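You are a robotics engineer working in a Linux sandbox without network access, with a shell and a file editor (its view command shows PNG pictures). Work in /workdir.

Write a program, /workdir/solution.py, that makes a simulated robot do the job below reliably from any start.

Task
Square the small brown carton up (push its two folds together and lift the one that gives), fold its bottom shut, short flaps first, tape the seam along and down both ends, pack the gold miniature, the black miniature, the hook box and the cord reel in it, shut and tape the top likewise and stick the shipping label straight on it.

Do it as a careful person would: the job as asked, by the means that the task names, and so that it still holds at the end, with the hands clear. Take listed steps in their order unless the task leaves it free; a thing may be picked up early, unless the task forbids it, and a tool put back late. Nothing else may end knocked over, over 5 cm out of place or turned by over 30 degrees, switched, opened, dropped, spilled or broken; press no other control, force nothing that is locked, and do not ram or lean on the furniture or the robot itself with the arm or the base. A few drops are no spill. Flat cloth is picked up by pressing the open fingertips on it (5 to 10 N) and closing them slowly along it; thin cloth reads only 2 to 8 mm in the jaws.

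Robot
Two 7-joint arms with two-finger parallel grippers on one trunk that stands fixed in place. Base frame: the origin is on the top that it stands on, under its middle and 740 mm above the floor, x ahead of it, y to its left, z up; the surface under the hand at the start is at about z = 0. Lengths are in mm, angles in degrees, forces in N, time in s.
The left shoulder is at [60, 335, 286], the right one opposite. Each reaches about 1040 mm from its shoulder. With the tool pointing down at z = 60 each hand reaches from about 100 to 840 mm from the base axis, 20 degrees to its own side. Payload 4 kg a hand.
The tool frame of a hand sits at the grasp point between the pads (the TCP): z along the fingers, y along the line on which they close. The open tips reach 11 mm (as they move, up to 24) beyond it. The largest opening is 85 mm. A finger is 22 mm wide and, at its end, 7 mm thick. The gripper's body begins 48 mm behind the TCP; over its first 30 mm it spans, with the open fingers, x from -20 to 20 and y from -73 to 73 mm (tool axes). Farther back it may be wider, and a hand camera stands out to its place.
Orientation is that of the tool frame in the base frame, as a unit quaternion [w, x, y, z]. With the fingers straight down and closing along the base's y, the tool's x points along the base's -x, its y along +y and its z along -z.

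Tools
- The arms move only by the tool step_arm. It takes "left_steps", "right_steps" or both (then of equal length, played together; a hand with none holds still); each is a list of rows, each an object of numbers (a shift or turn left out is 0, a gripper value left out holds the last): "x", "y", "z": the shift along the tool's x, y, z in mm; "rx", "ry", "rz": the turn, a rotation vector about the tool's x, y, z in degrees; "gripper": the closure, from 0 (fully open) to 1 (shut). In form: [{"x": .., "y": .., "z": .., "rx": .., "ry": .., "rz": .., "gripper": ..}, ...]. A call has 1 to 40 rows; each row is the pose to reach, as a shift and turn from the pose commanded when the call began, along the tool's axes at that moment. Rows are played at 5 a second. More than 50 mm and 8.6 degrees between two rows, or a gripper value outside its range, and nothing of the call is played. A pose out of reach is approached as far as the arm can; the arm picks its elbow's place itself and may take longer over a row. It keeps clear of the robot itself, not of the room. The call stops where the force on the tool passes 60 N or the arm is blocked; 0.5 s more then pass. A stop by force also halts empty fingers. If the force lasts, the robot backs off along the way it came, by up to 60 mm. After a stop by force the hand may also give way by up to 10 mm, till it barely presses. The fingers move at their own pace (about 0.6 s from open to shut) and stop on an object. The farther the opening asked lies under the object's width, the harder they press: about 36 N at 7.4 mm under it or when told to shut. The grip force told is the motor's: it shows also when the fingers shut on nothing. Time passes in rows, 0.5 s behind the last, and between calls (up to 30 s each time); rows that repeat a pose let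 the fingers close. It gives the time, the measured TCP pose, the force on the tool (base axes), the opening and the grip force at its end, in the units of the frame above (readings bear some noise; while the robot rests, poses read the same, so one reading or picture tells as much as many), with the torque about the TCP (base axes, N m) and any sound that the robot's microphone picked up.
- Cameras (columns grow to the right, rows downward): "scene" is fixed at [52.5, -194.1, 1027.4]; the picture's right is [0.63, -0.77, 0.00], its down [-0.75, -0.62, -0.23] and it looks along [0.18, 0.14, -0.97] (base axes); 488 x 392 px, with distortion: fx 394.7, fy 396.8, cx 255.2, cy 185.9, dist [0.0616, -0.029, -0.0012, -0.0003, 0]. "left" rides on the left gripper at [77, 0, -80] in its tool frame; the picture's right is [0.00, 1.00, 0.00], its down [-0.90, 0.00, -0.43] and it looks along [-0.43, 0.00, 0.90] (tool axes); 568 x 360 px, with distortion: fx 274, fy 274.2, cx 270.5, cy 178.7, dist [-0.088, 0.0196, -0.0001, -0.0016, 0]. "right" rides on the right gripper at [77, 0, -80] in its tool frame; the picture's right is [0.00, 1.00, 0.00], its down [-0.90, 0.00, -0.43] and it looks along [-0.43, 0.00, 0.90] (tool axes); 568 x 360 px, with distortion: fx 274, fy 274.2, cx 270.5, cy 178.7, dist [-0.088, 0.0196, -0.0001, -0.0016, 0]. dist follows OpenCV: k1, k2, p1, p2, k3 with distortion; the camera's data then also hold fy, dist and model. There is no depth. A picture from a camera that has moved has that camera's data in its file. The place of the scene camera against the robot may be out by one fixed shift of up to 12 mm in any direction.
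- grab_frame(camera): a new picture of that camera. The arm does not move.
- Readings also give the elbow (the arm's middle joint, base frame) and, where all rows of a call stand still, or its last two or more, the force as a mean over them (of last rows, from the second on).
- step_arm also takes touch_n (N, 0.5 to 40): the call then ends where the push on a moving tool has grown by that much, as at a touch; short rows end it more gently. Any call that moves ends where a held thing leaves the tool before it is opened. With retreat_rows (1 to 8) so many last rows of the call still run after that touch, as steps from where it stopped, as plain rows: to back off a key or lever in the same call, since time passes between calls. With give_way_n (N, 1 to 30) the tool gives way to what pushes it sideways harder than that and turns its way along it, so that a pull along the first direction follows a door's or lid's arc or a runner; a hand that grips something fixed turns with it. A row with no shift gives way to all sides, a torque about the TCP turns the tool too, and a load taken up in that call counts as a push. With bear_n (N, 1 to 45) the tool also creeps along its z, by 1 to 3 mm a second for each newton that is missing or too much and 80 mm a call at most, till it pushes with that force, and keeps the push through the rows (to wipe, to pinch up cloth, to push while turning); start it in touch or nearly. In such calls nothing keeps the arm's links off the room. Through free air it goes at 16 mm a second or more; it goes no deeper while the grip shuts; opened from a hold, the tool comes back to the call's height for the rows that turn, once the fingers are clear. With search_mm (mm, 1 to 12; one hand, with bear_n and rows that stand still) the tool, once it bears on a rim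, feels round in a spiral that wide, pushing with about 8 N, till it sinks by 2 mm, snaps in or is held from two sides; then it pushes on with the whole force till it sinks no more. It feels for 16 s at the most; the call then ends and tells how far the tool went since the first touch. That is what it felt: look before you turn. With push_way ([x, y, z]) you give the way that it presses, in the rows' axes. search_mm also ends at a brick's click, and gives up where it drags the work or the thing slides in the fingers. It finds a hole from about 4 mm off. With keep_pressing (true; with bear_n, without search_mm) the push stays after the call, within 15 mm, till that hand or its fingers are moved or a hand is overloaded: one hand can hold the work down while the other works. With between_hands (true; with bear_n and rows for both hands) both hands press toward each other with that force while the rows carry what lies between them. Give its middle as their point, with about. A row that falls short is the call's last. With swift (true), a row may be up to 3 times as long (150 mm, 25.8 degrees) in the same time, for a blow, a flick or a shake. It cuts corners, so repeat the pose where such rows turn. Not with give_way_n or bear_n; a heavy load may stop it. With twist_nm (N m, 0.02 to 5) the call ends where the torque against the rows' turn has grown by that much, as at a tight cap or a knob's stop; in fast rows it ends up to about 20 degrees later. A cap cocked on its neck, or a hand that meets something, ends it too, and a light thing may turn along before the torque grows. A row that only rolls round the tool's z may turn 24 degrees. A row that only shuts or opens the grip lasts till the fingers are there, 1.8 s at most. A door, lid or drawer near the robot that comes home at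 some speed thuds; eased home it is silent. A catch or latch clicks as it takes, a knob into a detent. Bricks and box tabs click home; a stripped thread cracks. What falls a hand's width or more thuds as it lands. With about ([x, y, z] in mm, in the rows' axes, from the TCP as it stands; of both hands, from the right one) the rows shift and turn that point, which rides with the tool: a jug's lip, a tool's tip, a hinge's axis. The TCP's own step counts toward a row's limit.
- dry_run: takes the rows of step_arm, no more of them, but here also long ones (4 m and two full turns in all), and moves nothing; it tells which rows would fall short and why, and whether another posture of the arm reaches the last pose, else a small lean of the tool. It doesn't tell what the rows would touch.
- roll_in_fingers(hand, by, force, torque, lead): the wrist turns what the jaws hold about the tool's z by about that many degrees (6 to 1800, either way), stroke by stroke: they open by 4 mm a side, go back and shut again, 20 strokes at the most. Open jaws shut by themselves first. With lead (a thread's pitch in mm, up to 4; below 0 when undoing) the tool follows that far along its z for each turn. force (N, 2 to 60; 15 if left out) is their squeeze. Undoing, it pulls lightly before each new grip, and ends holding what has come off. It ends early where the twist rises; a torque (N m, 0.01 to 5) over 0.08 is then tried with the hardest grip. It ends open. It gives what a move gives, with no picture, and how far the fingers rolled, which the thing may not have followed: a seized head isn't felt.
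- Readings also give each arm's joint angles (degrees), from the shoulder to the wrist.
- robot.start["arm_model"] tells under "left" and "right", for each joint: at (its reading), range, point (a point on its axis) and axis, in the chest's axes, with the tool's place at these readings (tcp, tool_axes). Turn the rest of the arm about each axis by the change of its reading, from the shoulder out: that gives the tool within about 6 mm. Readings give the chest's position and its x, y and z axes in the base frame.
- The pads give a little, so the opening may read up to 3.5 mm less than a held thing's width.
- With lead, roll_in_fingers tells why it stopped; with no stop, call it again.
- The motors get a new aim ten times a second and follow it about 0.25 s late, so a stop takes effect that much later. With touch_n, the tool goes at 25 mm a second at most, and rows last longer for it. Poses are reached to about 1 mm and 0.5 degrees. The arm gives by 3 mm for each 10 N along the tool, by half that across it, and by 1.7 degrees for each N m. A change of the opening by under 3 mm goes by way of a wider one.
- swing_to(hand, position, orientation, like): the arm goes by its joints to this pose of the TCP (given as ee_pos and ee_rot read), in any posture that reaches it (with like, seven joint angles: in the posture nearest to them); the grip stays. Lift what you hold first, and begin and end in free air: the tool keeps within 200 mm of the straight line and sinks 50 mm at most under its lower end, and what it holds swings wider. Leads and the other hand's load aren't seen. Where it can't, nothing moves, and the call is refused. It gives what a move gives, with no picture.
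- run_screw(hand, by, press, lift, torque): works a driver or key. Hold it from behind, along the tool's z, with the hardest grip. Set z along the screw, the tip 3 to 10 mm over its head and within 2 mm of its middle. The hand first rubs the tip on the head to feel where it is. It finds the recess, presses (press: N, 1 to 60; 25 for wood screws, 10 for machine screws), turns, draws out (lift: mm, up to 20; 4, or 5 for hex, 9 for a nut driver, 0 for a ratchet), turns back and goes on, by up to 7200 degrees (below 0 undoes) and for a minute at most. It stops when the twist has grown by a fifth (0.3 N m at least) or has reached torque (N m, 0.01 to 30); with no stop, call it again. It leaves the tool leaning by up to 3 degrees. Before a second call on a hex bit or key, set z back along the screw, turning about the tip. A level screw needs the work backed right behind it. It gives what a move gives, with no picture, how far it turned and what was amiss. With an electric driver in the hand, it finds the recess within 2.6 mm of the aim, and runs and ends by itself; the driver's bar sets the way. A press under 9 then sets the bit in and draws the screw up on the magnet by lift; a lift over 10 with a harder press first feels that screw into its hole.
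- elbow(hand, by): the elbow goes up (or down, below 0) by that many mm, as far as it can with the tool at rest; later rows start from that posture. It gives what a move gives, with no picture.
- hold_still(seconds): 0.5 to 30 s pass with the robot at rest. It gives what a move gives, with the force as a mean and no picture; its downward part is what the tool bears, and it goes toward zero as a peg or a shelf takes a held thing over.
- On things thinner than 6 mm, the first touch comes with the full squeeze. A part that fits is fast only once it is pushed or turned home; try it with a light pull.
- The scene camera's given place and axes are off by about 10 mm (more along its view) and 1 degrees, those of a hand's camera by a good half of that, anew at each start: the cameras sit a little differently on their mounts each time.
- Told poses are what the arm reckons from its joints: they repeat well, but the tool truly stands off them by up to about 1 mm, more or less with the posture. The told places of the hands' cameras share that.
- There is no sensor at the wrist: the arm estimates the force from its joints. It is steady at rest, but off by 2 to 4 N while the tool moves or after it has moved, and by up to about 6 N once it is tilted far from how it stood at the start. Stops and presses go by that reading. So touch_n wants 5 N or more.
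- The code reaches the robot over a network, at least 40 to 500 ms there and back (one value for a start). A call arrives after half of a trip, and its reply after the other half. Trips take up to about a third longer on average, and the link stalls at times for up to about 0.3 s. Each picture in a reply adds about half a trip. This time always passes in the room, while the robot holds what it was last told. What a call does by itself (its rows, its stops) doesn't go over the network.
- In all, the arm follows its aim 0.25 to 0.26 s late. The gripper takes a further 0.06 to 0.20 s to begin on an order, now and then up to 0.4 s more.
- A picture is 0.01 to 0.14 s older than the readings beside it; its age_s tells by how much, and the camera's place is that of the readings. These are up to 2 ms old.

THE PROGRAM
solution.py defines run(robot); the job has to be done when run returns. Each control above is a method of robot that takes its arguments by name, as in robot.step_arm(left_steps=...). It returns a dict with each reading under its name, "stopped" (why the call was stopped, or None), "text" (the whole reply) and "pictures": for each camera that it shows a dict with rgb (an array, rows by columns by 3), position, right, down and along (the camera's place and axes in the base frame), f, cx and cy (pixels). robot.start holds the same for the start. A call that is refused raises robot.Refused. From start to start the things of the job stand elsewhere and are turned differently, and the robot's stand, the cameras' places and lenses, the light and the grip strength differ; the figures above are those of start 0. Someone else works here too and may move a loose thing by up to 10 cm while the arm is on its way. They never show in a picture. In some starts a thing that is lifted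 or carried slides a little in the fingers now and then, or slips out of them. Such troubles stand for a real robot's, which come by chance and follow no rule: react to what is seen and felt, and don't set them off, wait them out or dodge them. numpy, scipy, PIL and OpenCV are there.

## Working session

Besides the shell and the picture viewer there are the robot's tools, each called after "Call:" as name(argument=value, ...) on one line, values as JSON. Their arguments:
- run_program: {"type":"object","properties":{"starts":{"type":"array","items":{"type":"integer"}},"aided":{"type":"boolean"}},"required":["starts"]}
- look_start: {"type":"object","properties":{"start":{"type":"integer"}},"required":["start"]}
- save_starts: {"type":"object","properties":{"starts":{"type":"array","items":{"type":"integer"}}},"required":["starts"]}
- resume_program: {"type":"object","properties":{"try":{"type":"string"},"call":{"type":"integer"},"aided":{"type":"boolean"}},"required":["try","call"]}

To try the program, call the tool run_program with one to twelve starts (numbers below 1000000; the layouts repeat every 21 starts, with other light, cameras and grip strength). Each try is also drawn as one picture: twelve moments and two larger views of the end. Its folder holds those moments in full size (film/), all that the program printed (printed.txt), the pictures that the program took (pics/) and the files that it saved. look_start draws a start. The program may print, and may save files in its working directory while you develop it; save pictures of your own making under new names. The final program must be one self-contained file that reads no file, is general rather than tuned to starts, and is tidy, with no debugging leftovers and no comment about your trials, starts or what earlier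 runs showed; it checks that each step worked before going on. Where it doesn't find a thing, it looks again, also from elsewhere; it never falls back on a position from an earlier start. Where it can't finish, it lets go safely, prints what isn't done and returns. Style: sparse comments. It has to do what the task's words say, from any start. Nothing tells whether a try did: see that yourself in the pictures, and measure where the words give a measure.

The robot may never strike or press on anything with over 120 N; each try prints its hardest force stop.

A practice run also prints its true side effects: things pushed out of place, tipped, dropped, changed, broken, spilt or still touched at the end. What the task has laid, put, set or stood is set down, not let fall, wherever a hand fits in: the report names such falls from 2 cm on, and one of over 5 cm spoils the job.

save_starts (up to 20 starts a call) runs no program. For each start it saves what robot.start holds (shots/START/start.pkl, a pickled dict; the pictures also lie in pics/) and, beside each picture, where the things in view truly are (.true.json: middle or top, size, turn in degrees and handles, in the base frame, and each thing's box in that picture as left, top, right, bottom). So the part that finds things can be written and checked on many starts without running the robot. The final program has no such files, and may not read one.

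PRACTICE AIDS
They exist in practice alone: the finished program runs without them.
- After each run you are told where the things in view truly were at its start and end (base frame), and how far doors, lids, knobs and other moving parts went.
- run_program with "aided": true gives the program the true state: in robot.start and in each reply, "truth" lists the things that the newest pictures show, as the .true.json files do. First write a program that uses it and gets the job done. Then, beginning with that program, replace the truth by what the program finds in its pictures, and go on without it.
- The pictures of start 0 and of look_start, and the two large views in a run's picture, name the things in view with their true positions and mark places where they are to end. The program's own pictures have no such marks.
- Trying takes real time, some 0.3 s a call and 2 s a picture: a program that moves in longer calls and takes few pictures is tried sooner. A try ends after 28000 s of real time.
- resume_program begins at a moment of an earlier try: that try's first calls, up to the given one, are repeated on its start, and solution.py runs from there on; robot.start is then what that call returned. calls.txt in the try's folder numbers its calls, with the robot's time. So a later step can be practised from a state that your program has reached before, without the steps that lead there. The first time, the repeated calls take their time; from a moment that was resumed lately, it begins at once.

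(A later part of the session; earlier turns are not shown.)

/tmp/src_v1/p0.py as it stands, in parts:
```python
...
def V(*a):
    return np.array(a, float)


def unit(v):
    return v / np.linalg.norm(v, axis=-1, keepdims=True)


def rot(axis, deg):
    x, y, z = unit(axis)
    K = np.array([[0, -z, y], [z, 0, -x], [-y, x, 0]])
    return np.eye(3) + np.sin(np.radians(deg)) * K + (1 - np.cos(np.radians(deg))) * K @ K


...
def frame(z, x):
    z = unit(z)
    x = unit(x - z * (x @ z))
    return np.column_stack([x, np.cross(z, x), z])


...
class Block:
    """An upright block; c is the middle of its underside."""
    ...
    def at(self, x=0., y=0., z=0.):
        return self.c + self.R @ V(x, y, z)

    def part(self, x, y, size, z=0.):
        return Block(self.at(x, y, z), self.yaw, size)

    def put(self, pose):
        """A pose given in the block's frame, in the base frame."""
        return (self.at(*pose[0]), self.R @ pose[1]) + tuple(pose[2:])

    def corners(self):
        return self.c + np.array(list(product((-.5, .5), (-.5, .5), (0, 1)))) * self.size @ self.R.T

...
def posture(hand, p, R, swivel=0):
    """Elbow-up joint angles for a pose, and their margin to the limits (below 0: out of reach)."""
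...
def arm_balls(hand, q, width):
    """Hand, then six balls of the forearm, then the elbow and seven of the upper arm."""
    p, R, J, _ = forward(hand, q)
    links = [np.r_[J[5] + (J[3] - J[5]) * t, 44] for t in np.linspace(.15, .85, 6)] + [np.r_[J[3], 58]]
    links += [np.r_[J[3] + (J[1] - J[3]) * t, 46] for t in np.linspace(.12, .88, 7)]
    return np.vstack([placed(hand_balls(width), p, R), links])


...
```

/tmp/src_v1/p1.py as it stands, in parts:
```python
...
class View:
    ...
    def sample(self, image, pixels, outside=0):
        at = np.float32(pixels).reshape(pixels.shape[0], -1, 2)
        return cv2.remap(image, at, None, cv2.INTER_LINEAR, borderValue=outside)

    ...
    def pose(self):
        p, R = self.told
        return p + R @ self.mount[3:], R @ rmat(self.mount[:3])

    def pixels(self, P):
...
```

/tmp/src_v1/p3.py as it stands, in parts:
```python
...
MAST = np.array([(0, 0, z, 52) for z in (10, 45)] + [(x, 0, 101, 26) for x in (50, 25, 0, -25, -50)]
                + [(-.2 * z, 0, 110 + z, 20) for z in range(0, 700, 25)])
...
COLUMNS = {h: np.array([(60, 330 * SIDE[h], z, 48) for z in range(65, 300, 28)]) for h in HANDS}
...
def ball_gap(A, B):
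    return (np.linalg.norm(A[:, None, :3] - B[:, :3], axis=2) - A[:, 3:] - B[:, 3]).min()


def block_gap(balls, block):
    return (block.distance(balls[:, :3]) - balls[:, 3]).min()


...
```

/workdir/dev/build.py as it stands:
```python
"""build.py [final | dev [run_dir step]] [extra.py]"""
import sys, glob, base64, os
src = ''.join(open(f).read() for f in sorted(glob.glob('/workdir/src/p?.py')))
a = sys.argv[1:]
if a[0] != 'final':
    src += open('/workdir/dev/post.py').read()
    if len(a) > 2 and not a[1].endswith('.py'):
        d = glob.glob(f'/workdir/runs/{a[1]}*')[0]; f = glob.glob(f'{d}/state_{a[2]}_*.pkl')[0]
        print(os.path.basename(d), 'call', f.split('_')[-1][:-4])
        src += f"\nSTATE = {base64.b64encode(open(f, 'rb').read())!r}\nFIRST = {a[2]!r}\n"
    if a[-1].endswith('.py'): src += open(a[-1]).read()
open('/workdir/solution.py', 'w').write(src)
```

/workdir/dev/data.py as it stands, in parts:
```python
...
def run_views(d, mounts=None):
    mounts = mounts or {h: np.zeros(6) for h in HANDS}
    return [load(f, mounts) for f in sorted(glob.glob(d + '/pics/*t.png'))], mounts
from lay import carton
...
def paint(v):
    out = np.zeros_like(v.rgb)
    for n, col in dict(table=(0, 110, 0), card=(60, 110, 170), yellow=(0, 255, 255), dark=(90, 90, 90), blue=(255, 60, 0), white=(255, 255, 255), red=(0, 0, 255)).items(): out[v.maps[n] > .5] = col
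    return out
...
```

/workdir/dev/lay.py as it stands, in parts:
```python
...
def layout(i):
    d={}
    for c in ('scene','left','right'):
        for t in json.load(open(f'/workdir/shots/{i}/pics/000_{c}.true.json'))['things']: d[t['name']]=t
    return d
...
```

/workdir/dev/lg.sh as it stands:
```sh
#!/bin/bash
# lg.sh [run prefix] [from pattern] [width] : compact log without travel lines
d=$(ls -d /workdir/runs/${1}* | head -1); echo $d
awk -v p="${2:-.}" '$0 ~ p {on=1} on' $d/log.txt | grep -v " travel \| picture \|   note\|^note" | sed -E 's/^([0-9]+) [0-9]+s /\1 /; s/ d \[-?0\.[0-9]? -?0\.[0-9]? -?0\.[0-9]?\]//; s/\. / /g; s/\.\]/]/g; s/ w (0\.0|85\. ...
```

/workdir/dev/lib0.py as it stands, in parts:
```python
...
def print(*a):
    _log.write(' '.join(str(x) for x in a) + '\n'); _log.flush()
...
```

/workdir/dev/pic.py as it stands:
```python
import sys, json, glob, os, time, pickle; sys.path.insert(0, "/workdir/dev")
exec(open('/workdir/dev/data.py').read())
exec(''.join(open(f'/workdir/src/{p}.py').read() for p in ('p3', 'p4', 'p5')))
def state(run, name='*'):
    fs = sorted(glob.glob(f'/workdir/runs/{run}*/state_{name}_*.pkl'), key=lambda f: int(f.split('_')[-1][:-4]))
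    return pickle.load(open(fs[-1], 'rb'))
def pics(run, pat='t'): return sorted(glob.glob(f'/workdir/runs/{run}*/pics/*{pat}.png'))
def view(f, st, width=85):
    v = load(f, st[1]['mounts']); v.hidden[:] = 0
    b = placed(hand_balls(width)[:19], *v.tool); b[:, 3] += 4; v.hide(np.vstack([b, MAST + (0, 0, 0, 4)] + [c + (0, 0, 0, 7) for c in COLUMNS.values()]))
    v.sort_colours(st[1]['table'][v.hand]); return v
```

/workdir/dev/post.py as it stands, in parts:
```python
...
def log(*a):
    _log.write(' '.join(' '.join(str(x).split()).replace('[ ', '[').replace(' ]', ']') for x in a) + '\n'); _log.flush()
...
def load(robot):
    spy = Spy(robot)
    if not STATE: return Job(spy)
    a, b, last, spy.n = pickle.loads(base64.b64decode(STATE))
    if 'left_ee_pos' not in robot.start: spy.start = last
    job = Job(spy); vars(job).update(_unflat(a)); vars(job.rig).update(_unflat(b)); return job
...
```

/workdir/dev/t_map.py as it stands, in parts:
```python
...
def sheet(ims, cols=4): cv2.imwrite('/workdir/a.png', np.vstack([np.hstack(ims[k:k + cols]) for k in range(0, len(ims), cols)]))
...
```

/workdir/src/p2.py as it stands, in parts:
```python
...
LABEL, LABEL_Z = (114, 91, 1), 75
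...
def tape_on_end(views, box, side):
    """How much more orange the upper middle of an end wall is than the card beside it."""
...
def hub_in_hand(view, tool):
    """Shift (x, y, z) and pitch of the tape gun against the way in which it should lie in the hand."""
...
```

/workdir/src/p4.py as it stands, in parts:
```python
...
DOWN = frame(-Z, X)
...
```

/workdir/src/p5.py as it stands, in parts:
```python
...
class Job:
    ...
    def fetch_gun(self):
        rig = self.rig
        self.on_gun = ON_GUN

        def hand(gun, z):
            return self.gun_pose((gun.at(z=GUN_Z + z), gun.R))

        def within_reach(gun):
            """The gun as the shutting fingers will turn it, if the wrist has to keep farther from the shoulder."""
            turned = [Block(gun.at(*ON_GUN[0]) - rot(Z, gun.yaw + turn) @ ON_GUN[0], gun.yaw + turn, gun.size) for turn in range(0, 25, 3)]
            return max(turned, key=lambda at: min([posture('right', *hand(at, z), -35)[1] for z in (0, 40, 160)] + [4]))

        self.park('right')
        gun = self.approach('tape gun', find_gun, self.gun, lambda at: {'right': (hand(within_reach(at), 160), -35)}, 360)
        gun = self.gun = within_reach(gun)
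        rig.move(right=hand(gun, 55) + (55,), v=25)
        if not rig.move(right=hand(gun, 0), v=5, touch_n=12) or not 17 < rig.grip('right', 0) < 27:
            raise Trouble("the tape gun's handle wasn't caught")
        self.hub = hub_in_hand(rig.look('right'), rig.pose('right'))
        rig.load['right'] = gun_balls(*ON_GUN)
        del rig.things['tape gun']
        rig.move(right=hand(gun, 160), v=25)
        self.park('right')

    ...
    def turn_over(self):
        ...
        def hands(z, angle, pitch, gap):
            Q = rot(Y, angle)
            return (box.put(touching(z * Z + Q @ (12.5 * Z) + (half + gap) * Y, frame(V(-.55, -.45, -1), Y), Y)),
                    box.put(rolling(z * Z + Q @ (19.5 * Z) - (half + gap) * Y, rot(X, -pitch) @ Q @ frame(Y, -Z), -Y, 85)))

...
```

```bash
cd /workdir; sed -n 166,176p runs/063_start7/calls.txt; grep -n -B3 "== 4" runs/063_start7/log.txt | cut -c1-150
```

```text
166 432.9 s grab_frame
167 435.6 s swing_to
168 437.2 s step_arm
169 437.3 s grab_frame
170 443.6 s swing_to
171 443.7 s grab_frame
172 447.1 s swing_to
173 459.4 s swing_to
174 461.4 s step_arm
175 462.8 s step_arm
176 464.0 s step_arm
266-note carton [249.1 -90.5 0.] -0.7 [197. 228. 199.]
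267-= tape_on_end [81.1 80.4 80. 79.3 80.2 80.9]
268-= tape_on_end [27.5 27.3 34.5 33.4 32.6 39.9]
269:== 4 turn it over
```

Call:
resume_program(try="063_start7", call=171, aided=true)

```text
start 7: the program ran to its end; ended at 497 s after 27 calls; force stops 0; side effects: parcel right is still touched; parcel left is still touched; parcel right top is still touched; picture: runs/064_start7/film.png
truly, at the start (base frame, mm): small brown carton middle [169.0, -116.0, 2.0], turned -101.0 degrees; gold miniature middle [373.0, 191.0, 51.0], turned -75.0 degrees; small brown carton inside top [126.0, -108.0, 99.0], turned -101.0 degrees; black miniature middle [310.0, 175.0, 51.0], turned -75.0 degrees; hook box middle [167.0, 138.0, 24.0], turned -75.0 degrees; cord reel middle [243.0, 158.0, 30.0], turned -75.0 degrees; shipping label middle [338.0, -343.0, 75.0], turned -92.0 degrees; carton leaflet middle [564.0, -176.0, 133.0], turned -87.0 degrees; label feeder middle [364.0, -344.0, 38.0], turned -92.0 degrees; order board middle [266.0, 164.0, 6.0], turned -75.0 degrees; blue team shirt middle [654.0, 221.0, 31.0], its own corners (two of the hem, then the upper outer ends) [[686.0, 232.0, 9.0], [660.0, 239.0, 1.0], [596.0, 307.0, 1.0], [681.0, 121.0, 2.0]], the middle of its top edge [610.0, 204.0, 2.0], 21% lying open; small brown carton back top flap middle [231.0, -321.0, 12.0], turned to 0.0 degrees (shut 90.0, open 0.0); small brown carton front top flap middle [266.0, -135.0, 2.0], turned to 0.0 degrees (shut 90.0, open 0.0); small brown carton left top flap middle [265.0, -119.0, 9.0], turned to 0.0 degrees (shut 90.0, open 0.0)
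truly, at the end (base frame, mm): small brown carton middle [197.0, -120.0, 47.0], turned 104.0 degrees; gold miniature middle [373.0, 192.0, 51.0], turned -76.0 degrees; small brown carton inside top [301.0, -94.0, 46.0], turned 104.0 degrees; black miniature middle [310.0, 175.0, 51.0], turned -76.0 degrees; hook box middle [167.0, 138.0, 24.0], turned -76.0 degrees; cord reel middle [243.0, 158.0, 30.0], turned -76.0 degrees; shipping label middle [338.0, -343.0, 75.0], turned -92.0 degrees; small brown carton left wall middle [309.0, -204.0, 87.0], turned to 88.0 degrees (shut 90.0, open 0.0); small brown carton right wall middle [255.0, 13.0, 87.0], turned to 88.0 degrees (shut 90.0, open 0.0); small brown carton right top flap middle [218.0, 1.0, 173.0], turned to 3.6 degrees (shut 90.0, open 0.0); small brown carton left top flap middle [271.0, -212.0, 173.0], turned to 1.4 degrees (shut 90.0, open 0.0); small brown carton left bottom flap middle [315.0, -153.0, 43.0], turned to 89.9 degrees (shut 90.0, open 0.0); small brown carton front bottom flap middle [260.0, -104.0, 21.0], turned to 90.1 degrees (shut 90.0, open 0.0); label feeder middle [364.0, -344.0, 38.0], turned -92.0 degrees; small brown carton back bottom flap middle [344.0, -76.0, 60.0], turned to 90.1 degrees (shut 90.0, open 0.0); small brown carton back wall middle [367.0, -71.0, 126.0], turned to 92.0 degrees (shut 90.0, open 0.0)
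truly, parts that move: small brown carton back top flap turns from 90 (shut) to 0 (open) degrees: 0 at the start, -0.7 to 3.5 on the way, 1.2 at the end; small brown carton front top flap turns from 90 (shut) to 0 (open) degrees: 0 at the start, -0.3 to 10.3 on the way, 1 at the end; small brown carton left top flap turns from 90 (shut) to 0 (open) degrees: 0 at the start, 0 to 2.4 on the way, 1.4 at the end; small brown carton back wall turns from 90 (shut) to 0 (open) degrees: 178 at the start, 45.8 to 178 on the way, 92 at the end; small brown carton back bottom flap turns from 90 (shut) to 0 (open) degrees: 0 at the start, -0.1 to 90.2 on the way, 90.1 at the end; small brown carton left wall turns from 90 (shut) to 0 (open) degrees: 2 at the start, 2 to 134.2 on the way, 88 at the end; small brown carton left bottom flap turns from 90 (shut) to 0 (open) degrees: 0 at the start, 0 to 94.6 on the way, 89.9 at the end; small brown carton front bottom flap turns from 90 (shut) to 0 (open) degrees: 0 at the start, -4.2 to 90.2 on the way, 90.1 at the end
```

```bash
cd /workdir; bash dev/lg.sh 064_start7 "." 190 | grep -v set_aslant | tail -45
```

```text
T W=88 body[346,-94,147]/90/90
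T W=88 body[357,-77,146]/106/90
T W=88 body[356,-77,147]/106/90
183 custom:1820 l [230 55 238]
183 custom:1820 r [302 -249 237]
184 custom:1821 l [230 56 128] d [-0.1 1 0.1]
184 custom:1821 r [301 -249 127]
185 custom:1822 l [235 32 128]
185 custom:1822 r [296 -227 127]
186 custom:1823 l [236 29 128] d [-1.3 2.4 0.1] F [-1 7 2]
186 custom:1823 r [296 -224 127] d [1.9 -3 -0.3] F [2 -5 -2]
T W=88 body[356,-76,147]/107/90
187 custom:1824 l [236 29 202] d [-1.6 2 -1.4] F [-3 7 0]
187 custom:1824 r [295 -220 194] d [2 -2.8 -0.4] F [2 -5 -4]
T W=88 body[356,-75,221]/107/90
188 custom:1826 l [241 30 201] d [-1.8 2 -0.8] F [-2 6 1]
188 custom:1826 r [304 -217 192] d [1.8 -3 -0.3] F [1 -4 -4]
T W=88 body[366,-73,167]/107/60
angle 30 [0.3, 0.14, -0.28] [0.08, 0.06, 0.21]
189 custom:1826 l [246 32 197] d [-1.9 2.4 -0.3] F [-2 7 2]
189 custom:1826 r [311 -215 184] d [1.7 -2.6 -0.6] F [1 -5 -5]
T W=88 body[348,-77,114]/106/31
angle 60 [0.09, -0.12, -0.17] [0.18, 0.07, 0.14]
191 custom:1826 l [248 33 190] d [-1.1 2.5 -0.9] F [-2 6 2]
191 custom:1826 r [313 -215 174] d [1.1 -2.8 -0.6] F [1 -6 -3]
T W=88 body[340,-78,94]/106/22
angle 90 [0.14, -0.19, -0.03] [0.23, -0.02, 0.04]
192 custom:1826 l [247 31 185] d [-0.9 1.7 -0.2] F [-2 6 1]
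192 custom:1826 r [311 -215 165] d [1.2 -2.8 -0.2] F [0 -4 -3] w 86.0
T W=88 body[327,-80,77]/107/14
angle 120 [0.43, 0.06, -0.03] [0.15, -0.13, 0.22]
194 custom:1826 l [242 31 180] d [-1.3 2.4 -0.6] F [-2 7 1]
194 custom:1826 r [304 -217 158] d [0.9 -2.3 -0.5] F [0 -4 -3] w 86.0
T W=88 body[271,-95,55]/105/17
angle 150 [0.14, 0.02, 0.0] [0.05, 0.01, 0.32]
195 custom:1826 l [236 29 178] d [-0.8 2.3 -0.2] F [-1 9 1]
195 custom:1826 r [295 -219 155] d [1.3 -2.3 -0.7] F [2 -6 -3] w 86.0
T W=88 body[213,-111,66]/103/47
angle 180 [0.26, 0.19, 0.18] [0.14, 0.16, 0.1]
196 STOP stopped in row 6 (right hand): the held thing left the tool; the commanded pose is now the measured one ('l', [236.7, 29.2, 142.8], [0.9, 2.8, 2.4]) ('r', [295.9, -222.7, 125.1], [0
197 custom:1828 l [236 29 112] d [-0.7 2.2 1] F [-1 8 4]
197 custom:1828 r [296 -224 97] d [1.3 -2.9 1.6] F [2 -6 2] w 86.5
T W=88 body[197,-120,47]/104/66 rT=4
197 custom:1828 l [236 29 112] d [-0.7 2.2 1] F [-1 8 4]
197 custom:1828 r [296 -224 97] d [1.3 -2.9 1.6] F [2 -6 2] w 86.5
```

```bash
cd /workdir; ls runs/064_start7/pics runs/064_start7/film | tr '\n' ' '; python3 - <<'E'
import cv2,glob,numpy as np
fs=sorted(glob.glob('/workdir/runs/064_start7/pics/*scene.png'))[-3:]
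ims=[cv2.resize(cv2.imread(f)[40:260,150:400],None,fx=2.2,fy=2.2,interpolation=cv2.INTER_CUBIC) for f in fs]
cv2.imwrite('/workdir/m0.png',np.hstack(ims))
E
```

```text
runs/064_start7/film: 00_0s.png 01_28s.png 02_54s.png 03_93s.png 04_117s.png 05_148s.png 06_181s.png 07_239s.png 08_304s.png 09_376s.png 10_469s.png 11_497s.png  runs/064_start7/pics: 210_right.json 210_right.png 230_scene.json 230_scene.png 233_scene.json 233_scene.png 238_scene.json 238_scene.png 
```

View /workdir/m0.png

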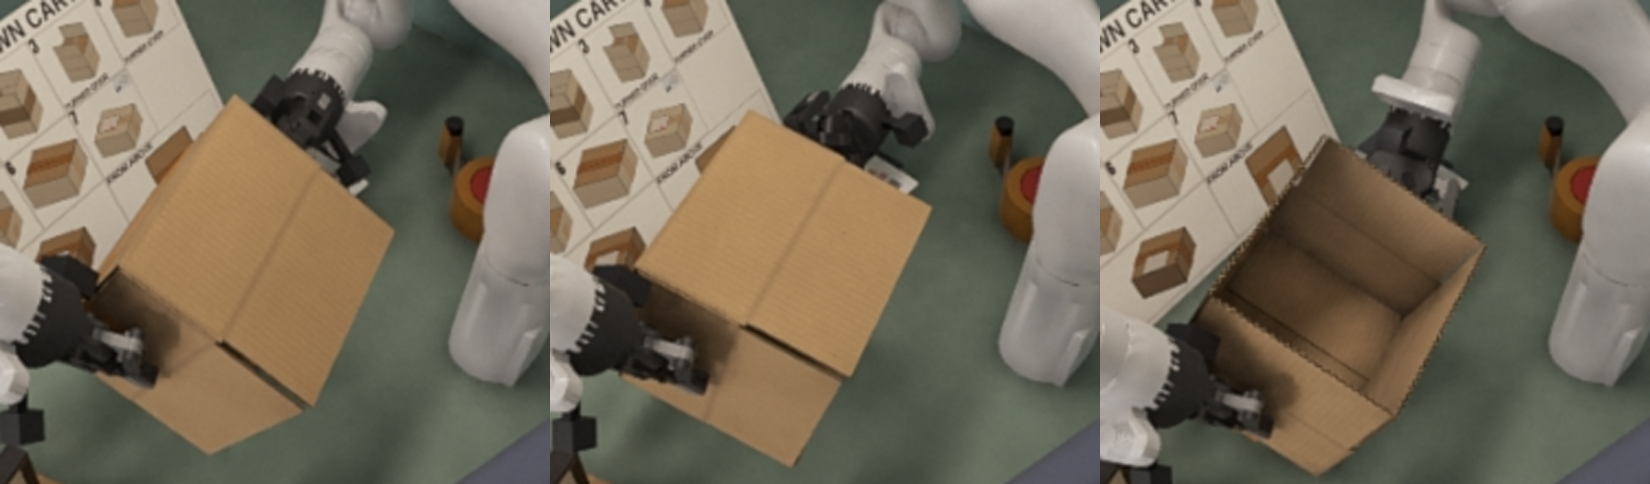

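```bash
cd /workdir; sed -i 's/frame(V(-.55, -.45, -1), Y), Y)),/frame(V(-.5, -.75, -1), Y), Y)),/' /tmp/x_turn.py src/p5.py; grep -n "\-.75, -1" src/p5.py /tmp/x_turn.py; python3 dev/build.py dev 063_start7 4 /tmp/x_turn.py
```

```text
src/p5.py:460:            return (box.put(touching(z * Z + Q @ (12.5 * Z) + (half + gap) * Y, frame(V(-.5, -.75, -1), Y), Y)),
/tmp/x_turn.py:9:        return (box.put(touching(z * Z + Q @ (12.5 * Z) + (half + gap) * Y, frame(V(-.5, -.75, -1), Y), Y)),
063_start7 call 171
```

Call:
resume_program(try="063_start7", call=171, aided=true)

```text
start 7: the program ran to its end; ended at 498 s after 26 calls; force stops 0; side effects: parcel right is still touched; parcel left is still touched; picture: runs/065_start7/film.png
truly, at the start (base frame, mm): small brown carton middle [169.0, -116.0, 2.0], turned -101.0 degrees; gold miniature middle [373.0, 191.0, 51.0], turned -75.0 degrees; small brown carton inside top [126.0, -108.0, 99.0], turned -101.0 degrees; black miniature middle [310.0, 175.0, 51.0], turned -75.0 degrees; hook box middle [167.0, 138.0, 24.0], turned -75.0 degrees; cord reel middle [243.0, 158.0, 30.0], turned -75.0 degrees; shipping label middle [338.0, -343.0, 75.0], turned -92.0 degrees; carton leaflet middle [564.0, -176.0, 133.0], turned -87.0 degrees; label feeder middle [364.0, -344.0, 38.0], turned -92.0 degrees; order board middle [266.0, 164.0, 6.0], turned -75.0 degrees; blue team shirt middle [654.0, 221.0, 31.0], its own corners (two of the hem, then the upper outer ends) [[686.0, 232.0, 9.0], [660.0, 239.0, 1.0], [596.0, 307.0, 1.0], [681.0, 121.0, 2.0]], the middle of its top edge [610.0, 204.0, 2.0], 21% lying open; small brown carton back top flap middle [231.0, -321.0, 12.0], turned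 to 0.0 degrees (shut 90.0, open 0.0); small brown carton front top flap middle [266.0, -135.0, 2.0], turned to 0.0 degrees (shut 90.0, open 0.0); small brown carton left top flap middle [265.0, -119.0, 9.0], turned to 0.0 degrees (shut 90.0, open 0.0)
truly, at the end (base frame, mm): small brown carton middle [169.0, -126.0, 58.0], turned 104.0 degrees; gold miniature middle [373.0, 192.0, 51.0], turned -76.0 degrees; small brown carton inside top [264.0, -103.0, 15.0], turned 104.0 degrees; black miniature middle [310.0, 175.0, 51.0], turned -76.0 degrees; hook box middle [167.0, 138.0, 24.0], turned -76.0 degrees; cord reel middle [243.0, 158.0, 30.0], turned -76.0 degrees; shipping label middle [338.0, -343.0, 75.0], turned -92.0 degrees; small brown carton left wall middle [289.0, -209.0, 61.0], turned to 88.0 degrees (shut 90.0, open 0.0); small brown carton right wall middle [236.0, 9.0, 59.0], turned to 88.0 degrees (shut 90.0, open 0.0); small brown carton right top flap middle [234.0, 8.0, 154.0], turned to 0.2 degrees (shut 90.0, open 0.0); small brown carton left top flap middle [287.0, -209.0, 155.0], turned to 0.0 degrees (shut 90.0, open 0.0); small brown carton left bottom flap middle [277.0, -162.0, 13.0], turned to 89.9 degrees (shut 90.0, open 0.0); small brown carton right bottom flap middle [250.0, -38.0, 13.0], turned to 89.9 degrees (shut 90.0, open 0.0); label feeder middle [364.0, -344.0, 38.0], turned -92.0 degrees; small brown carton front bottom flap middle [217.0, -115.0, 9.0], turned to 90.1 degrees (shut 90.0, open 0.0); small brown carton back bottom flap middle [310.0, -86.0, 10.0], turned to 90.1 degrees (shut 90.0, open 0.0)
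truly, parts that move: small brown carton back top flap turns from 90 (shut) to 0 (open) degrees: 0 at the start, 0 to 1.4 on the way, 1.4 at the end; small brown carton front top flap turns from 90 (shut) to 0 (open) degrees: 0 at the start, 0 to 0 on the way, 0 at the end; small brown carton left top flap turns from 90 (shut) to 0 (open) degrees: 0 at the start, 0 to 0 on the way, 0 at the end; small brown carton left bottom flap turns from 90 (shut) to 0 (open) degrees: 90 at the start, 89.9 to 90 on the way, 89.9 at the end; small brown carton right bottom flap turns from 90 (shut) to 0 (open) degrees: 90 at the start, 89.9 to 90 on the way, 89.9 at the end; small brown carton front bottom flap turns from 90 (shut) to 0 (open) degrees: 90.2 at the start, 90.1 to 90.2 on the way, 90.1 at the end; small brown carton left wall turns from 90 (shut) to 0 (open) degrees: 88 at the start, 88 to 88 on the way, 88 at the end; small brown carton right wall turns from 90 (shut) to 0 (open) degrees: 88 at the start, 88 to 88 on the way, 88 at the end
```

```bash
cd /workdir; bash dev/lg.sh 065_start7 "." 190 | grep -v set_aslant | grep "^T\|angle\|STOP\|SHORT\|TROUBLE" | tail -22
```

```text
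T W=88 body[346,-94,147]/90/90
T W=88 body[356,-77,146]/106/90
T W=88 body[356,-77,147]/106/90 label feeder[364,-344,38]/-92/0
T W=88 body[356,-77,147]/106/90
T W=88 body[356,-77,147]/106/90 order board[266,164,6]/-76/0
T W=88 body[356,-77,147]/106/90
T W=88 body[357,-76,147]/106/90
T W=88 body[356,-76,223]/106/92
T W=88 body[367,-73,168]/106/62
angle 30 [0.25, 0.0, -0.4] [0.26, 0.21, 0.03]
T W=88 body[351,-78,116]/106/33
angle 60 [0.04, -0.24, -0.22] [0.25, 0.18, -0.15]
T W=88 body[311,-88,78]/105/3
angle 90 [0.12, -0.17, 0.01] [0.2, -0.01, 0.08]
T W=88 body[258,-103,66]/104/27
angle 120 [0.05, -0.09, 0.16] [0.15, 0.01, 0.05]
T W=88 body[258,-102,66]/104/27
T W=88 body[206,-116,83]/104/58
angle 150 [0.37, 0.13, 0.16] [0.31, 0.11, -0.07]
T W=88 body[170,-126,124]/103/88
angle 180 [0.33, -0.11, 0.04] [0.17, 0.07, -0.21]
T W=88 body[169,-126,58]/104/89
```

```bash
cd /workdir; awk '/== 7/{on=1} on' runs/063_start10/log.txt | cut -c1-330 | head -30; for d in runs/063*; do grep -h "note label" $d/log.txt | head -1; done; python3 - <<'E'
import sys; sys.path.insert(0,'/workdir/dev')
from lay import layout
for i in range(20):
    try:
        L=layout(i); t=L.get('shipping label'); print(i, t and (t['centre'], t['yaw']+90), end='; ')
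    except Exception as e: print(i,'?')
E
```

```text
== 7 stick the label on
362 1021s seek:1055 travel r [388 -402 297] d [-0. -0.1 -0.1] F [-3 0 -4] w 85.3 q [-29 20 -1 90 -16 92 117]
363 picture right
T W=88 bT=90 body[133,-106,52]/90/90 fT=90 in[230,-106,8]/90 rT=90
364 1027s seek:1055 travel r [400 -452 288] d [-0.2 0.3 -0.2] F [-4 0 -2] w 85.3 q [-34 12 0 99 -17 75 38]
365 picture right
T bT=90 body[133,-106,52]/90/90 fT=90 in[230,-106,8]/90 lT=90 rT=90
= find_label [321.2 -366.7 75.] 6.7 [114. 91. 1.] q [0.1]
note label [321.2 -366.7 75.] 6.7 [114. 91. 1.]
366 1029s peel_label:1622 travel r [380 -560 331] d [-0.1 -0.5 0.6] F [-2 0 -1] w 85.3 q [-33 12 4 89 -1 80 37]
369 1043s peel_label:1623 travel l [262 -286 210] d [0.3 0.5 0.2] F [0 1 -1] w 85.3 q [87 34 2 108 -72 -31 96]
370 SHORT left hand out of reach, approached as far as the arm can: row 5 (row 5: the arm would meet the other arm; short by 6.0 mm and 0.0 degrees)
371 SHORT left hand out of reach, approached as far as the arm can: row 1 (row 1: the arm would meet the robot's body; short by 7.0 mm and 0.0 degrees)
372 SHORT left hand out of reach, approached as far as the arm can: row 1 (row 1: the arm would meet the robot's body; short by 23.0 mm and 0.0 degrees)
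372 1047s peel_label:1624 l [256 -349 109] d [0. 0. 0.] F [1 1 -2] w 29.6
T W=88 bB=90 bT=90 body[133,-106,52]/90/90 fT=90 in[230,-106,8]/90 lB=90 lT=90
TROUBLE the left hand fell short
note label [321.3 -366.6 75.] 6.7 [114. 91. 1.]
note label [329.7 -325. 75.] 6.2 [114. 91. 1.]
note label [321.5 -265.8 75.] -2.6 [114. 91. 1.]
note label [330.5 -326.7 75.] 2.2 [114. 91. 1.]
note label [323.7 -305.9 75.] -1.6 [114. 91. 1.]
note label [311.9 -312.2 75.] 3.6 [114. 91. 1.]
note label [323.6 -316.3 75.] -9.0 [114. 91. 1.]
note label [317. -355.5 75.] -12.1 [114. 91. 1.]
note label [322.1 -330.5 75.] 1.6 [114. 91. 1.]
note label [340.1 -306.8 75.] -1.3 [114. 91. 1.]
note label [338.6 -343.1 75.] -1.9 [114. 91. 1.]
note label [340.3 -346.4 75.] 0.1 [114. 91. 1.]
0 ([312.0, -312.0, 75.0], 4.0); 1 ([323.0, -316.0, 75.0], -9.0); 2 ([323.0, -306.0, 75.0], -2.0); 3 ([323.0, -329.0, 75.0], 2.0); 4 ([339.0, -307.0, 75.0], -1.0); 5 ([339.0, -346.0, 75.0], 0.0); 6 ([317.0, -354.0, 75.0], -12.0); 7 ([338.0, -343.0, 75.0], -2.0); 8 ([339.0, -346.0, 75.0], 0.0); 9 ([339.0, -346.0, 75.0], 0.0); 10 ([321.0, -366.0, 75.0], 7.0); 11 ([329.0, -326.0, 75.0], 6.0); 12 ([339.0, -346.0, 75.0], 0.0); 13 ([339.0, -346.0, 75.0], 0.0); 14 ([320.0, -266.0, 75.0], -3.0); 15 ([329.0, -327.0, 75.0], 2.0); 16 ([339.0, -346.0, 75.0], 0.0); 17 ([325.0, -318.0, 75.0], 6.0); 18 ([339.0, -346.0, 75.0], 0.0); 19 ([339.0, -346.0, 75.0], 0.0); 
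```

```bash
cd /workdir; cat > /tmp/a3.py <<'E'
exec(open('/workdir/dev/pic.py').read())
def pinch(edge,width,skew):
    Q = rot(Y, 50)
    R = frame(Q @ rot(Z, -skew) @ X, -Q @ rot(Z, -skew) @ Y)
    return edge + Q @ V(11, 0, width / 2) - 24 * R[:, 2], R, width
rest=arm_balls('right',posture('right',V(380,-560,330),DOWN)[0],85)
labs={0:(312,-312,4),1:(323,-316,-9),2:(323,-306,-2),3:(323,-329,2),4:(339,-307,-1),5:(339,-346,0),6:(317,-354,-12),7:(338,-343,-2),10:(321,-366,7),11:(329,-326,6),14:(320,-266,-3),17:(325,-318,6), 99:(310,-375,10)}
for i,(x,y,yaw) in labs.items():
    lab=Block((x,y,75),yaw,LABEL); feeder=lab.part(30,0,(110,116,75),-75)
    box=Block((np.clip(lab.corners()[:,0].min()-30,228,243),np.clip(feeder.corners()[:,1].max()+138,-100,-45),0),0,(197,228,105))
    out=[]
    for skew in (42,48,54):
        g=[];b=[];m=[];ms=[];fd=[]
        for e in ((-14,10,25),(-12,0,-2),(10,0,20),(35,0,85)):
            p,R,w=lab.put(pinch(V(e[0]-57,e[1],e[2]),30,skew)); q,mm=posture('left',p,R); A=arm_balls('left',q,30)
            g.append(ball_gap(A,np.vstack([rest,COLUMNS['right']]))); b.append(block_gap(A,box)); m.append(mm); ms.append(ball_gap(A,MAST)); fd.append(block_gap(A[12:],feeder))
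        out.append(f'{skew}: col {min(g):.0f} box {min(b):.0f} mast {min(ms):.0f} feed {min(fd):.0f} m {min(m):.0f} |')
    print(i,*out)
E
python3 /tmp/a3.py
```

```text
0 42: col 48 box 5 mast 82 feed 39 m 34 | 48: col 53 box -5 mast 76 feed 35 m 29 | 54: col 59 box -15 mast 75 feed 31 m 25 |
1 42: col 71 box 1 mast 119 feed 39 m 28 | 48: col 80 box -7 mast 116 feed 35 m 25 | 54: col 91 box -15 mast 113 feed 31 m 23 |
2 42: col 66 box 1 mast 96 feed 39 m 29 | 48: col 73 box -7 mast 100 feed 35 m 25 | 54: col 82 box -15 mast 90 feed 31 m 22 |
3 42: col 50 box 12 mast 101 feed 39 m 36 | 48: col 61 box 0 mast 98 feed 35 m 31 | 54: col 66 box -11 mast 89 feed 31 m 28 |
4 42: col 80 box 1 mast 109 feed 39 m 30 | 48: col 86 box -7 mast 108 feed 35 m 26 | 54: col 94 box -15 mast 98 feed 31 m 24 |
5 42: col 59 box 20 mast 122 feed 39 m 38 | 48: col 73 box 9 mast 123 feed 35 m 34 | 54: col 80 box -3 mast 108 feed 31 m 31 |
6 42: col 59 box 11 mast 137 feed 39 m 34 | 48: col 67 box 1 mast 130 feed 35 m 31 | 54: col 75 box -10 mast 126 feed 31 m 29 |
7 42: col 65 box 16 mast 126 feed 39 m 37 | 48: col 77 box 4 mast 122 feed 35 m 33 | 54: col 82 box -7 mast 110 feed 31 m 30 |
10 42: col 16 box 44 mast 87 feed 39 m 47 | 48: col 27 box 28 mast 97 feed 35 m 42 | 54: col 40 box 13 mast 105 feed 31 m 38 |
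11 42: col 45 box 15 mast 96 feed 39 m 38 | 48: col 59 box 3 mast 95 feed 35 m 33 | 54: col 68 box -9 mast 87 feed 31 m 30 |
14 42: col 83 box -3 mast 84 feed 39 m 21 | 48: col 94 box -9 mast 94 feed 35 m 17 | 54: col 105 box -15 mast 88 feed 31 m 15 |
17 42: col 47 box 10 mast 91 feed 39 m 37 | 48: col 61 box -2 mast 87 feed 35 m 32 | 54: col 66 box -13 mast 82 feed 31 m 28 |
99 42: col -4 box 56 mast 72 feed 39 m 52 | 48: col 5 box 40 mast 80 feed 35 m 46 | 54: col 17 box 22 mast 90 feed 31 m 41 |
```

```bash
cd /workdir; for d in runs/06[1-3]*; do echo "$(basename $d) $(grep -h 'hub_in_hand\|label_in_hand' $d/log.txt | sed 's/= hub_in_hand/h/; s/= label_in_hand/L/' | tr '\n' ' ') | $(grep -h tape_on_end $d/log.txt | awk '{print $5}' | tr '\n' ' ') | $(cat $d/printed.txt | head -3 | tr '\n' ';' | cut -c1-120)"; done | grep " h \|L "; bash dev/lg.sh 063_start27 "== 5" 170 | grep -n -i -B3 -A8 "hook" | grep -v pack_one | head -50
```

```text
062_start0 h [1.5 0.8 -0.3 0.4] h [0.9 0.7 -0.1 0.4]  | 95.5 16.5  | TROUBLE the arm was stopped stopped in row 1 (right hand): the arm was blocked (upper arm on something outside); the com
062_start1 h [1.9 0.8 -0.2 0.5] h [1.8 1. -0.2 0.9]  | 72.5 28.8  | TROUBLE the arm was stopped stopped in row 1 (right hand): the arm was blocked (upper arm on something outside); the com
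062_start5 h [2.5 2.4 -0.2 0.5] h [0.8 3.3 -0.1 0.3] h [4.7 2.5 -0.2 0.7] h [2.8 3.2 -0.2 0.9] L [-3.4 1. -0.2 -3.8]  | 68.3 34.6 55.6 26.  | 
062_start6 h [1.8 0.7 -0.1 0.3] h [0.9 0.6 -0.1 0.7]  | 78.7 26.8  | TROUBLE the right hand fell short;
063_start10 h [2.2 0.7 -0.3 0.4] h [1.3 0.4 -0.1 0.5] h [2.4 0.9 -0.4 0.3] h [1.4 0.8 -0.2 0.2]  | 76.5 16.6 75.6 53.  | TROUBLE the left hand fell short;
063_start15 h [0.2 1. -0.4 0.9] h [-0.9 1.4 -0.1 0.5] h [1.6 0.9 -0.2 0.2] h [1.1 -0.5 -0.2 0.6] L [-5.9 1. 0.2 -3.9]  | 75.9 42.1 63.4 31.2  | 
063_start2 h [0.9 1.6 -0.2 0.4] h [0. 0.8 -0.2 0.9] h [1.9 0.2 -0.2 0.3] h [1. 1.8 -0.1 -0.4] L [-5.6 -0.1 0.2 -4.1]  | 79.6 26.4 72.6 34.2  | 
063_start22 h [0.3 1. -0.3 0.4] h [-0.3 0.6 -0.1 0.3]  | 78.7 34.2  | TROUBLE the carton's flaps weren't caught;
063_start27 h [2.4 0.6 -0.3 0.6] h [1.6 0.1 -0.2 1.5] h [2.9 -0.1 -0.2 0.3] h [1.9 0. -0.2 1.] L [-3.9 1.4 0.1 -4.8]  | 79.7 26.5 68.6 31.6  | the hook box wasn't caught;
063_start7 h [3.2 0.8 -0.1 0.2] h None  | 80. 34.5  | TROUBLE the carton's flaps weren't caught;
063_start8 h [2. 0.8 -0.1 -0.] h [1.1 0.7 -0.1 0.3] h [3.5 0.4 -0.4 0.4] h [2. 0.8 -0.2 0.6] L [-3.8 1.7 0.2 -4.]  | 85.8 25.9 71.1 38.6  | 
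35-T body[130,-104,52]/89/90
36-= find_item [143.4 209.7 11] 86.7 [70 45 26] q [0.99]
37-237 pick:1547 r [157 208 70]
38:T body[130,-104,52]/89/90 hook box[165,232,24]/-95/0
39-238 pick:1548 TOUCH r [149 214 48] w 86.1
40:T body[130,-104,52]/89/90 hook box[164,232,24]/-95/0
41-239 pick:1552 r [149 214 48] w 86.1
42-T body[130,-104,52]/89/90
43-240 pick:1553 r [185 208 144]
44-241 pack:1606 l [300 470 300]
45-242 pack:1606 r [185 208 144] F [-1 0 -4]
46-T W=88 body[130,-104,52]/89/90
47-= find_item [162.2 232.4 11] 85.1 [70 45 26] q [0.0]
48-T body[130,-104,52]/89/90
--
50-254 pick:1547 r [165 231 70]
51-255 pick:1548 r [165 231 29] F [1 1 -4]
52-256 pick:1548 r [165 231 30] F [0 2 -4] w 69.9
53:T body[130,-104,52]/89/90 hook box[164,231,24]/-94/0
54-257 pick:1559 r [165 231 150] F [0 0 -4] w 69.9
55:T body[130,-104,52]/89/90 hook box[164,231,144]/-94/0
57:T body[130,-104,52]/89/90 hook box[226,-48,43]/180/0
59:T body[130,-104,52]/89/90 hook box[226,-48,20]/179/0
61-T body[130,-104,52]/89/90
63-T W=88 body[130,-104,52]/89/90
64-265 pick:1541 r [221 206 154]
65-T body[130,-104,52]/89/90
66-T
67-= find_item [221.4 205 11] 45.0 [52 52 37] q [0.92]
--
78-T W=88 cord reel[226,-47,52]/-124/0
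80:T W=88 hook box[226,-48,20]/180/0
82-T W=88
83-T W=88 body[130,-104,52]/89/90
84-281 view_box:1132 r [359 -274 324]
85-= find_box [226.3 -103.4 0] -0.4 [197 228 199] q [0.8]
86-== 6 shut and tape the top
87-285 fold_short_flaps:1308 l [258 55 266]
88-285 fold_short_flaps:1308 r [255 -262 265]
--
101-295 fold_long_flaps:1333 r [363 -182 185]
102-T body[130,-104,52]/89/90 lT=93 rT=94
103-296 fold_long_flaps:1334 r [277 -182 129] d [-2.1 0.1 2.4]
104:T W=88 bT=87 black[205,-144,47]/-91/0 body[129,-103,52]/89/90 cord reel[225,-47,52]/-124/0 gold[244,-145,47]/-91/0 hook box[225,-48,20]/179/0 lT=94 rT=94
105-297 fold_long_flaps:1336 l [211 -83 248]
106-T W=88 bT=87 body[129,-103,52]/89/90
107-298 fold_long_flaps:1339 l [89 -177 195]
108-299 fold_long_flaps:1340 l [184 -176 137] d [0.3 -2.1 3.9] F [-1 -3 6]
109:T W=88 bT=87 black[207,-144,47]/-91/0 body[131,-103,52]/89/90 cord reel[227,-47,52]/-124/0 fT=83 gold[246,-145,47]/-90/0 hook box[227,-48,20]/179/0
110-300 fold_long_flaps:1341 l [228 -156 122] d [-0.8 -1 3.6] F [-2 -2 7]
```

```bash
cd /workdir; grep -n "hook" runs/063_start27/log.txt | cut -c1-200 | head -12; awk '/^23[2-8] /' runs/063_start27/log.txt | cut -c1-150; grep -l "moved\|shifted" runs/*/printed.txt | head; ls runs/063_start27; cat runs/063_start27/*.txt | grep -i "someone\|moved" | head -5
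```

```text
1:T W=2 black miniature[290,203,51]/-93/0 carton leaflet[538,-243,133]/-94/0 cord reel[222,207,30]/-93/0 gold miniature[355,199,51]/-93/0 hook box[143,211,24]/-93/0 in[103,-129,99]/-101 label feeder[3
42:note hook box [141.3 211. 11.] 86.7 [70. 45. 26.]
393:T bB=90 body[130,-104,52]/89/90 fB=90 hook box[165,232,24]/-95/0 in[227,-105,8]/89 rB=90
395:T bB=90 body[130,-104,52]/89/90 fB=90 hook box[164,232,24]/-95/0 in[227,-105,8]/89 rB=90
408:note hook box [162.2 232.4 11.] 85.1 [70. 45. 26.]
417:T bB=90 body[130,-104,52]/89/90 fB=90 hook box[164,231,24]/-94/0 in[227,-105,8]/89 rB=90
419:T bB=90 body[130,-104,52]/89/90 fB=90 hook box[164,231,144]/-94/0 in[227,-105,8]/89 rB=90
422:T bB=90 body[130,-104,52]/89/90 fB=90 hook box[226,-48,43]/180/0 in[227,-105,8]/89 lB=90 rB=90
424:T bB=90 body[130,-104,52]/89/90 fB=90 hook box[226,-48,20]/179/0 in[227,-105,8]/89 lB=90 rB=90
448:T W=88 bB=90 fB=90 hook box[226,-48,20]/180/0 in[227,-105,8]/89 lB=90
485:T W=88 bT=87 black miniature[205,-144,47]/-91/0 body[129,-103,52]/89/90 cord reel[225,-47,52]/-124/0 fB=90 gold miniature[244,-145,47]/-91/0 hook box[225,-48,20]/179/0 in[226,-105,8]/89 lT=94 rB=9
490:T W=88 bB=90 bT=87 black miniature[207,-144,47]/-91/0 body[131,-103,52]/89/90 cord reel[227,-47,52]/-124/0 fB=90 fT=83 gold miniature[246,-145,47]/-90/0 hook box[227,-48,20]/179/0 in[227,-105,8]/8
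233 615s park:1043 travel l [300 470 300] d [-0.3 0.1 0.] F [0 0 2] w 32.5 q [-30 -3 1 111 0 72 31]
235 621s pick:1540 travel r [182 209 145] d [0. 0.2 -0.2] F [-1 2 -1] w 85.3 q [66 46 -2 72 -19 71 -63]
236 picture right
237 623s pick:1547 r [157 208 70] d [-0.1 -0.5 -0.3] F [0 0 -3] w 85.3
238 625s pick:1548 TOUCH r [149 214 48] d [0. 0. 0.] F [0 -2 0] w 86.1
calls.txt
film
film.png
log.txt
pics
printed.txt
solution.py
state_0_0.pkl
state_1_27.pkl
state_2_59.pkl
state_3_88.pkl
state_4_166.pkl
state_5_203.pkl
state_6_282.pkl
state_7_362.pkl
state_end_404.pkl
state_tape105_319.pkl
state_tape199_125.pkl
```

```bash
cd /workdir; P=runs/063_start7/pics; grep -n -B2 -A3 "hub_in_hand" runs/063_start7/log.txt | cut -c1-140; ls $P | grep "right.png" | tr '\n' ' '
```

```text
202-121 320s fetch_gun:1365 r [73 -530 29] d [-0.1 -0.4 0.1] F [0 -1 0] w 22.1
203-122 picture right
204:= hub_in_hand [3.2 0.8 -0.1 0.2]
205-123 322s fetch_gun:1370 r [73 -530 189] d [0. 0.1 0.3] F [-1 -1 -7] w 22.1
206-T W=88 bB=87 body[357,-96,145]/89/90 fB=88 in[261,-95,190]/89 lB=90 rB=90 red tape gun[125,-512,189]/0/1
207-127 334s park:1043 travel r [300 -400 330] d [-0.2 0.1 0.1] F [0 0 -3] w 22.1 q [-17 -8 0 110 0 78 17]
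--
209-133 picture right
210-T W=88 bB=87 body[357,-96,145]/89/90 fB=88 in[261,-94,190]/89 lB=90 rB=90 red tape gun[261,99,376]/91/90
211:= hub_in_hand None
212-134 345s tape:1423 l [245 -148 214] d [-0.3 -1.1 5.9] F [-2 -1 8] w 85.7
213-134 345s tape:1423 r [261 53 343] d [-0.1 0.1 -0.5] F [2 0 -4] w 22.1 g [-0.3 0.2 -0.5]
214-T W=88 bB=90 body[357,-96,145]/89/90 fB=90 in[261,-94,190]/89 lB=90 rB=90 red tape gun[261,77,294]/92/90
000_right.png 022_right.png 026_right.png 032_right.png 034_right.png 038_right.png 047_right.png 056_right.png 063_right.png 114_right.png 140_right.png 142_right.png 149_right.png 154_right.png 166_right.png 206_right.png 209_right.png 
```

```bash
cd /workdir; cat > /tmp/a4.py <<'E'
exec(open('/workdir/dev/pic.py').read())
ims=[]
for run,name in (('063_start10','4'),('062_start0','4'),('063_start2','4'),('063_start27','7'),('063_start15','4'),('063_start8','7')):
    d=glob.glob(f'/workdir/runs/{run}')[0]; f=glob.glob(f'{d}/state_{name}_*.pkl')[0]; st=pickle.load(open(f,'rb')); box=Block(*st[0]['box'][1:])
    n=st[3]; k=sum(1 for l in open(d+'/log.txt') if ' picture ' in l and int(l.split()[0])<=n)
    fs=[x for x in sorted(glob.glob(d+'/pics/*t.png')) if not os.path.basename(x).startswith('000')][:k][-3:]
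    vs=[view(x,st) for x in fs]
    for s in (1,-1):
        v=max(vs,key=lambda v: s*unit(v.pose()[0]-box.at(0,s*114,box.size[2]-10))@box.R[:,1])
        x,z=np.meshgrid(np.arange(-70,70,.6),box.size[2]+12-np.arange(0,90,.6))
        P=box.c+np.stack([x,0*x+s*114,z],-1)@box.R.T
        im=v.sample(v.rgb,v.pixels(P))[...,::-1].copy(); cv2.putText(im,f'{run[4:]} {s} {np.median(tape_on_end(vs,box,s)):.2f}',(2,145),0,.45,(255,255,255)); ims.append(im)
st=state('063_start7','4')
sheet(ims,6)
a=cv2.imread('/workdir/m0.png'); b=np.hstack([cv2.imread(f'/workdir/runs/063_start7/pics/{n}_right.png') for n in (149,154)])
W=max(a.shape[1],b.shape[1]); cv2.imwrite('/workdir/m0.png',np.vstack([np.pad(x,((0,0),(0,W-x.shape[1]),(0,0))) for x in (a,b)]))
E
python3 /tmp/a4.py
```

```text
(no output)
```

View /workdir/m0.png

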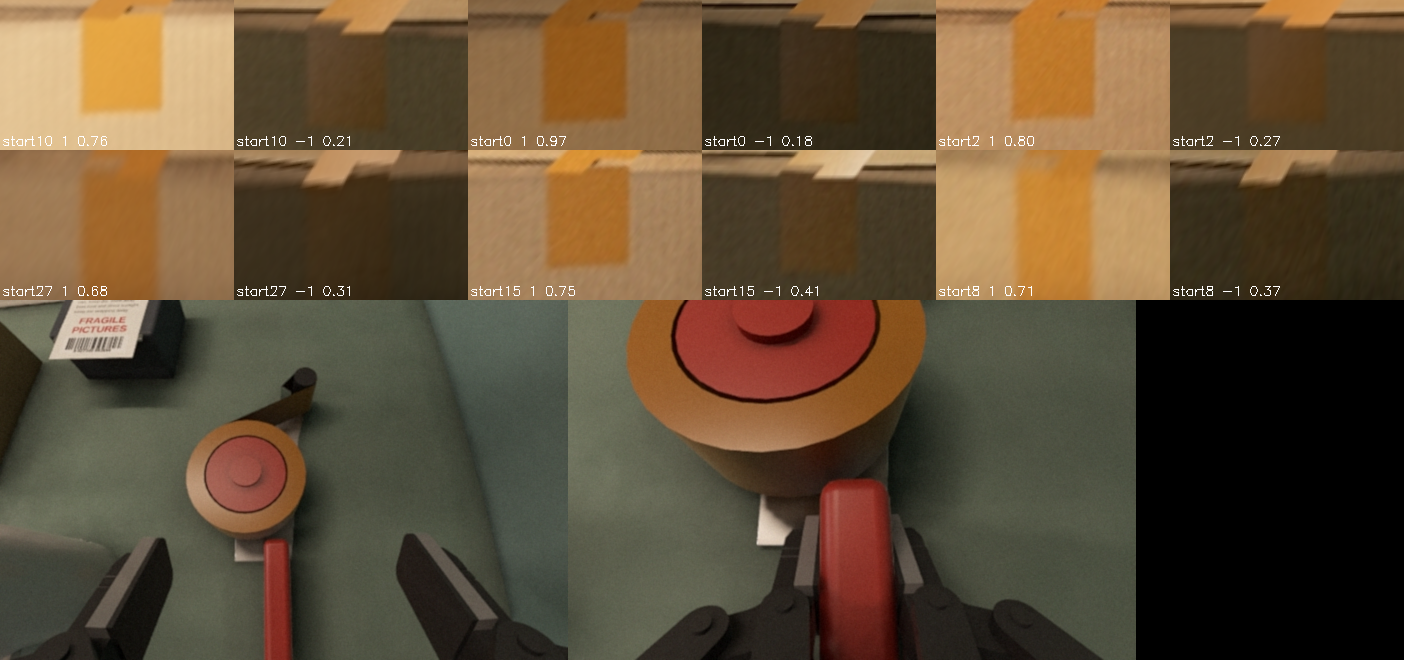

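```bash
cd /workdir; cat > /tmp/a5.py <<'E'
exec(open('/workdir/dev/pic.py').read())
st=state('063_start7','4'); v=view('/workdir/runs/063_start7/pics/166_right.png',st,22)
print(hub_in_hand(v,v.tool)); print([(round(float(v.tint[0][y,x]),2),round(float(v.tint[1][y,x]),2)) for y,x in ((60,200),(80,200),(60,150),(125,200),(40,280))])
sheet([v.rgb[...,::-1],paint(v)],2)
E
python3 /tmp/a5.py
```

```text
None
[(1.11, -0.03), (1.02, -0.03), (0.93, -0.07), (0.44, -0.58), (1.01, -0.09)]
```

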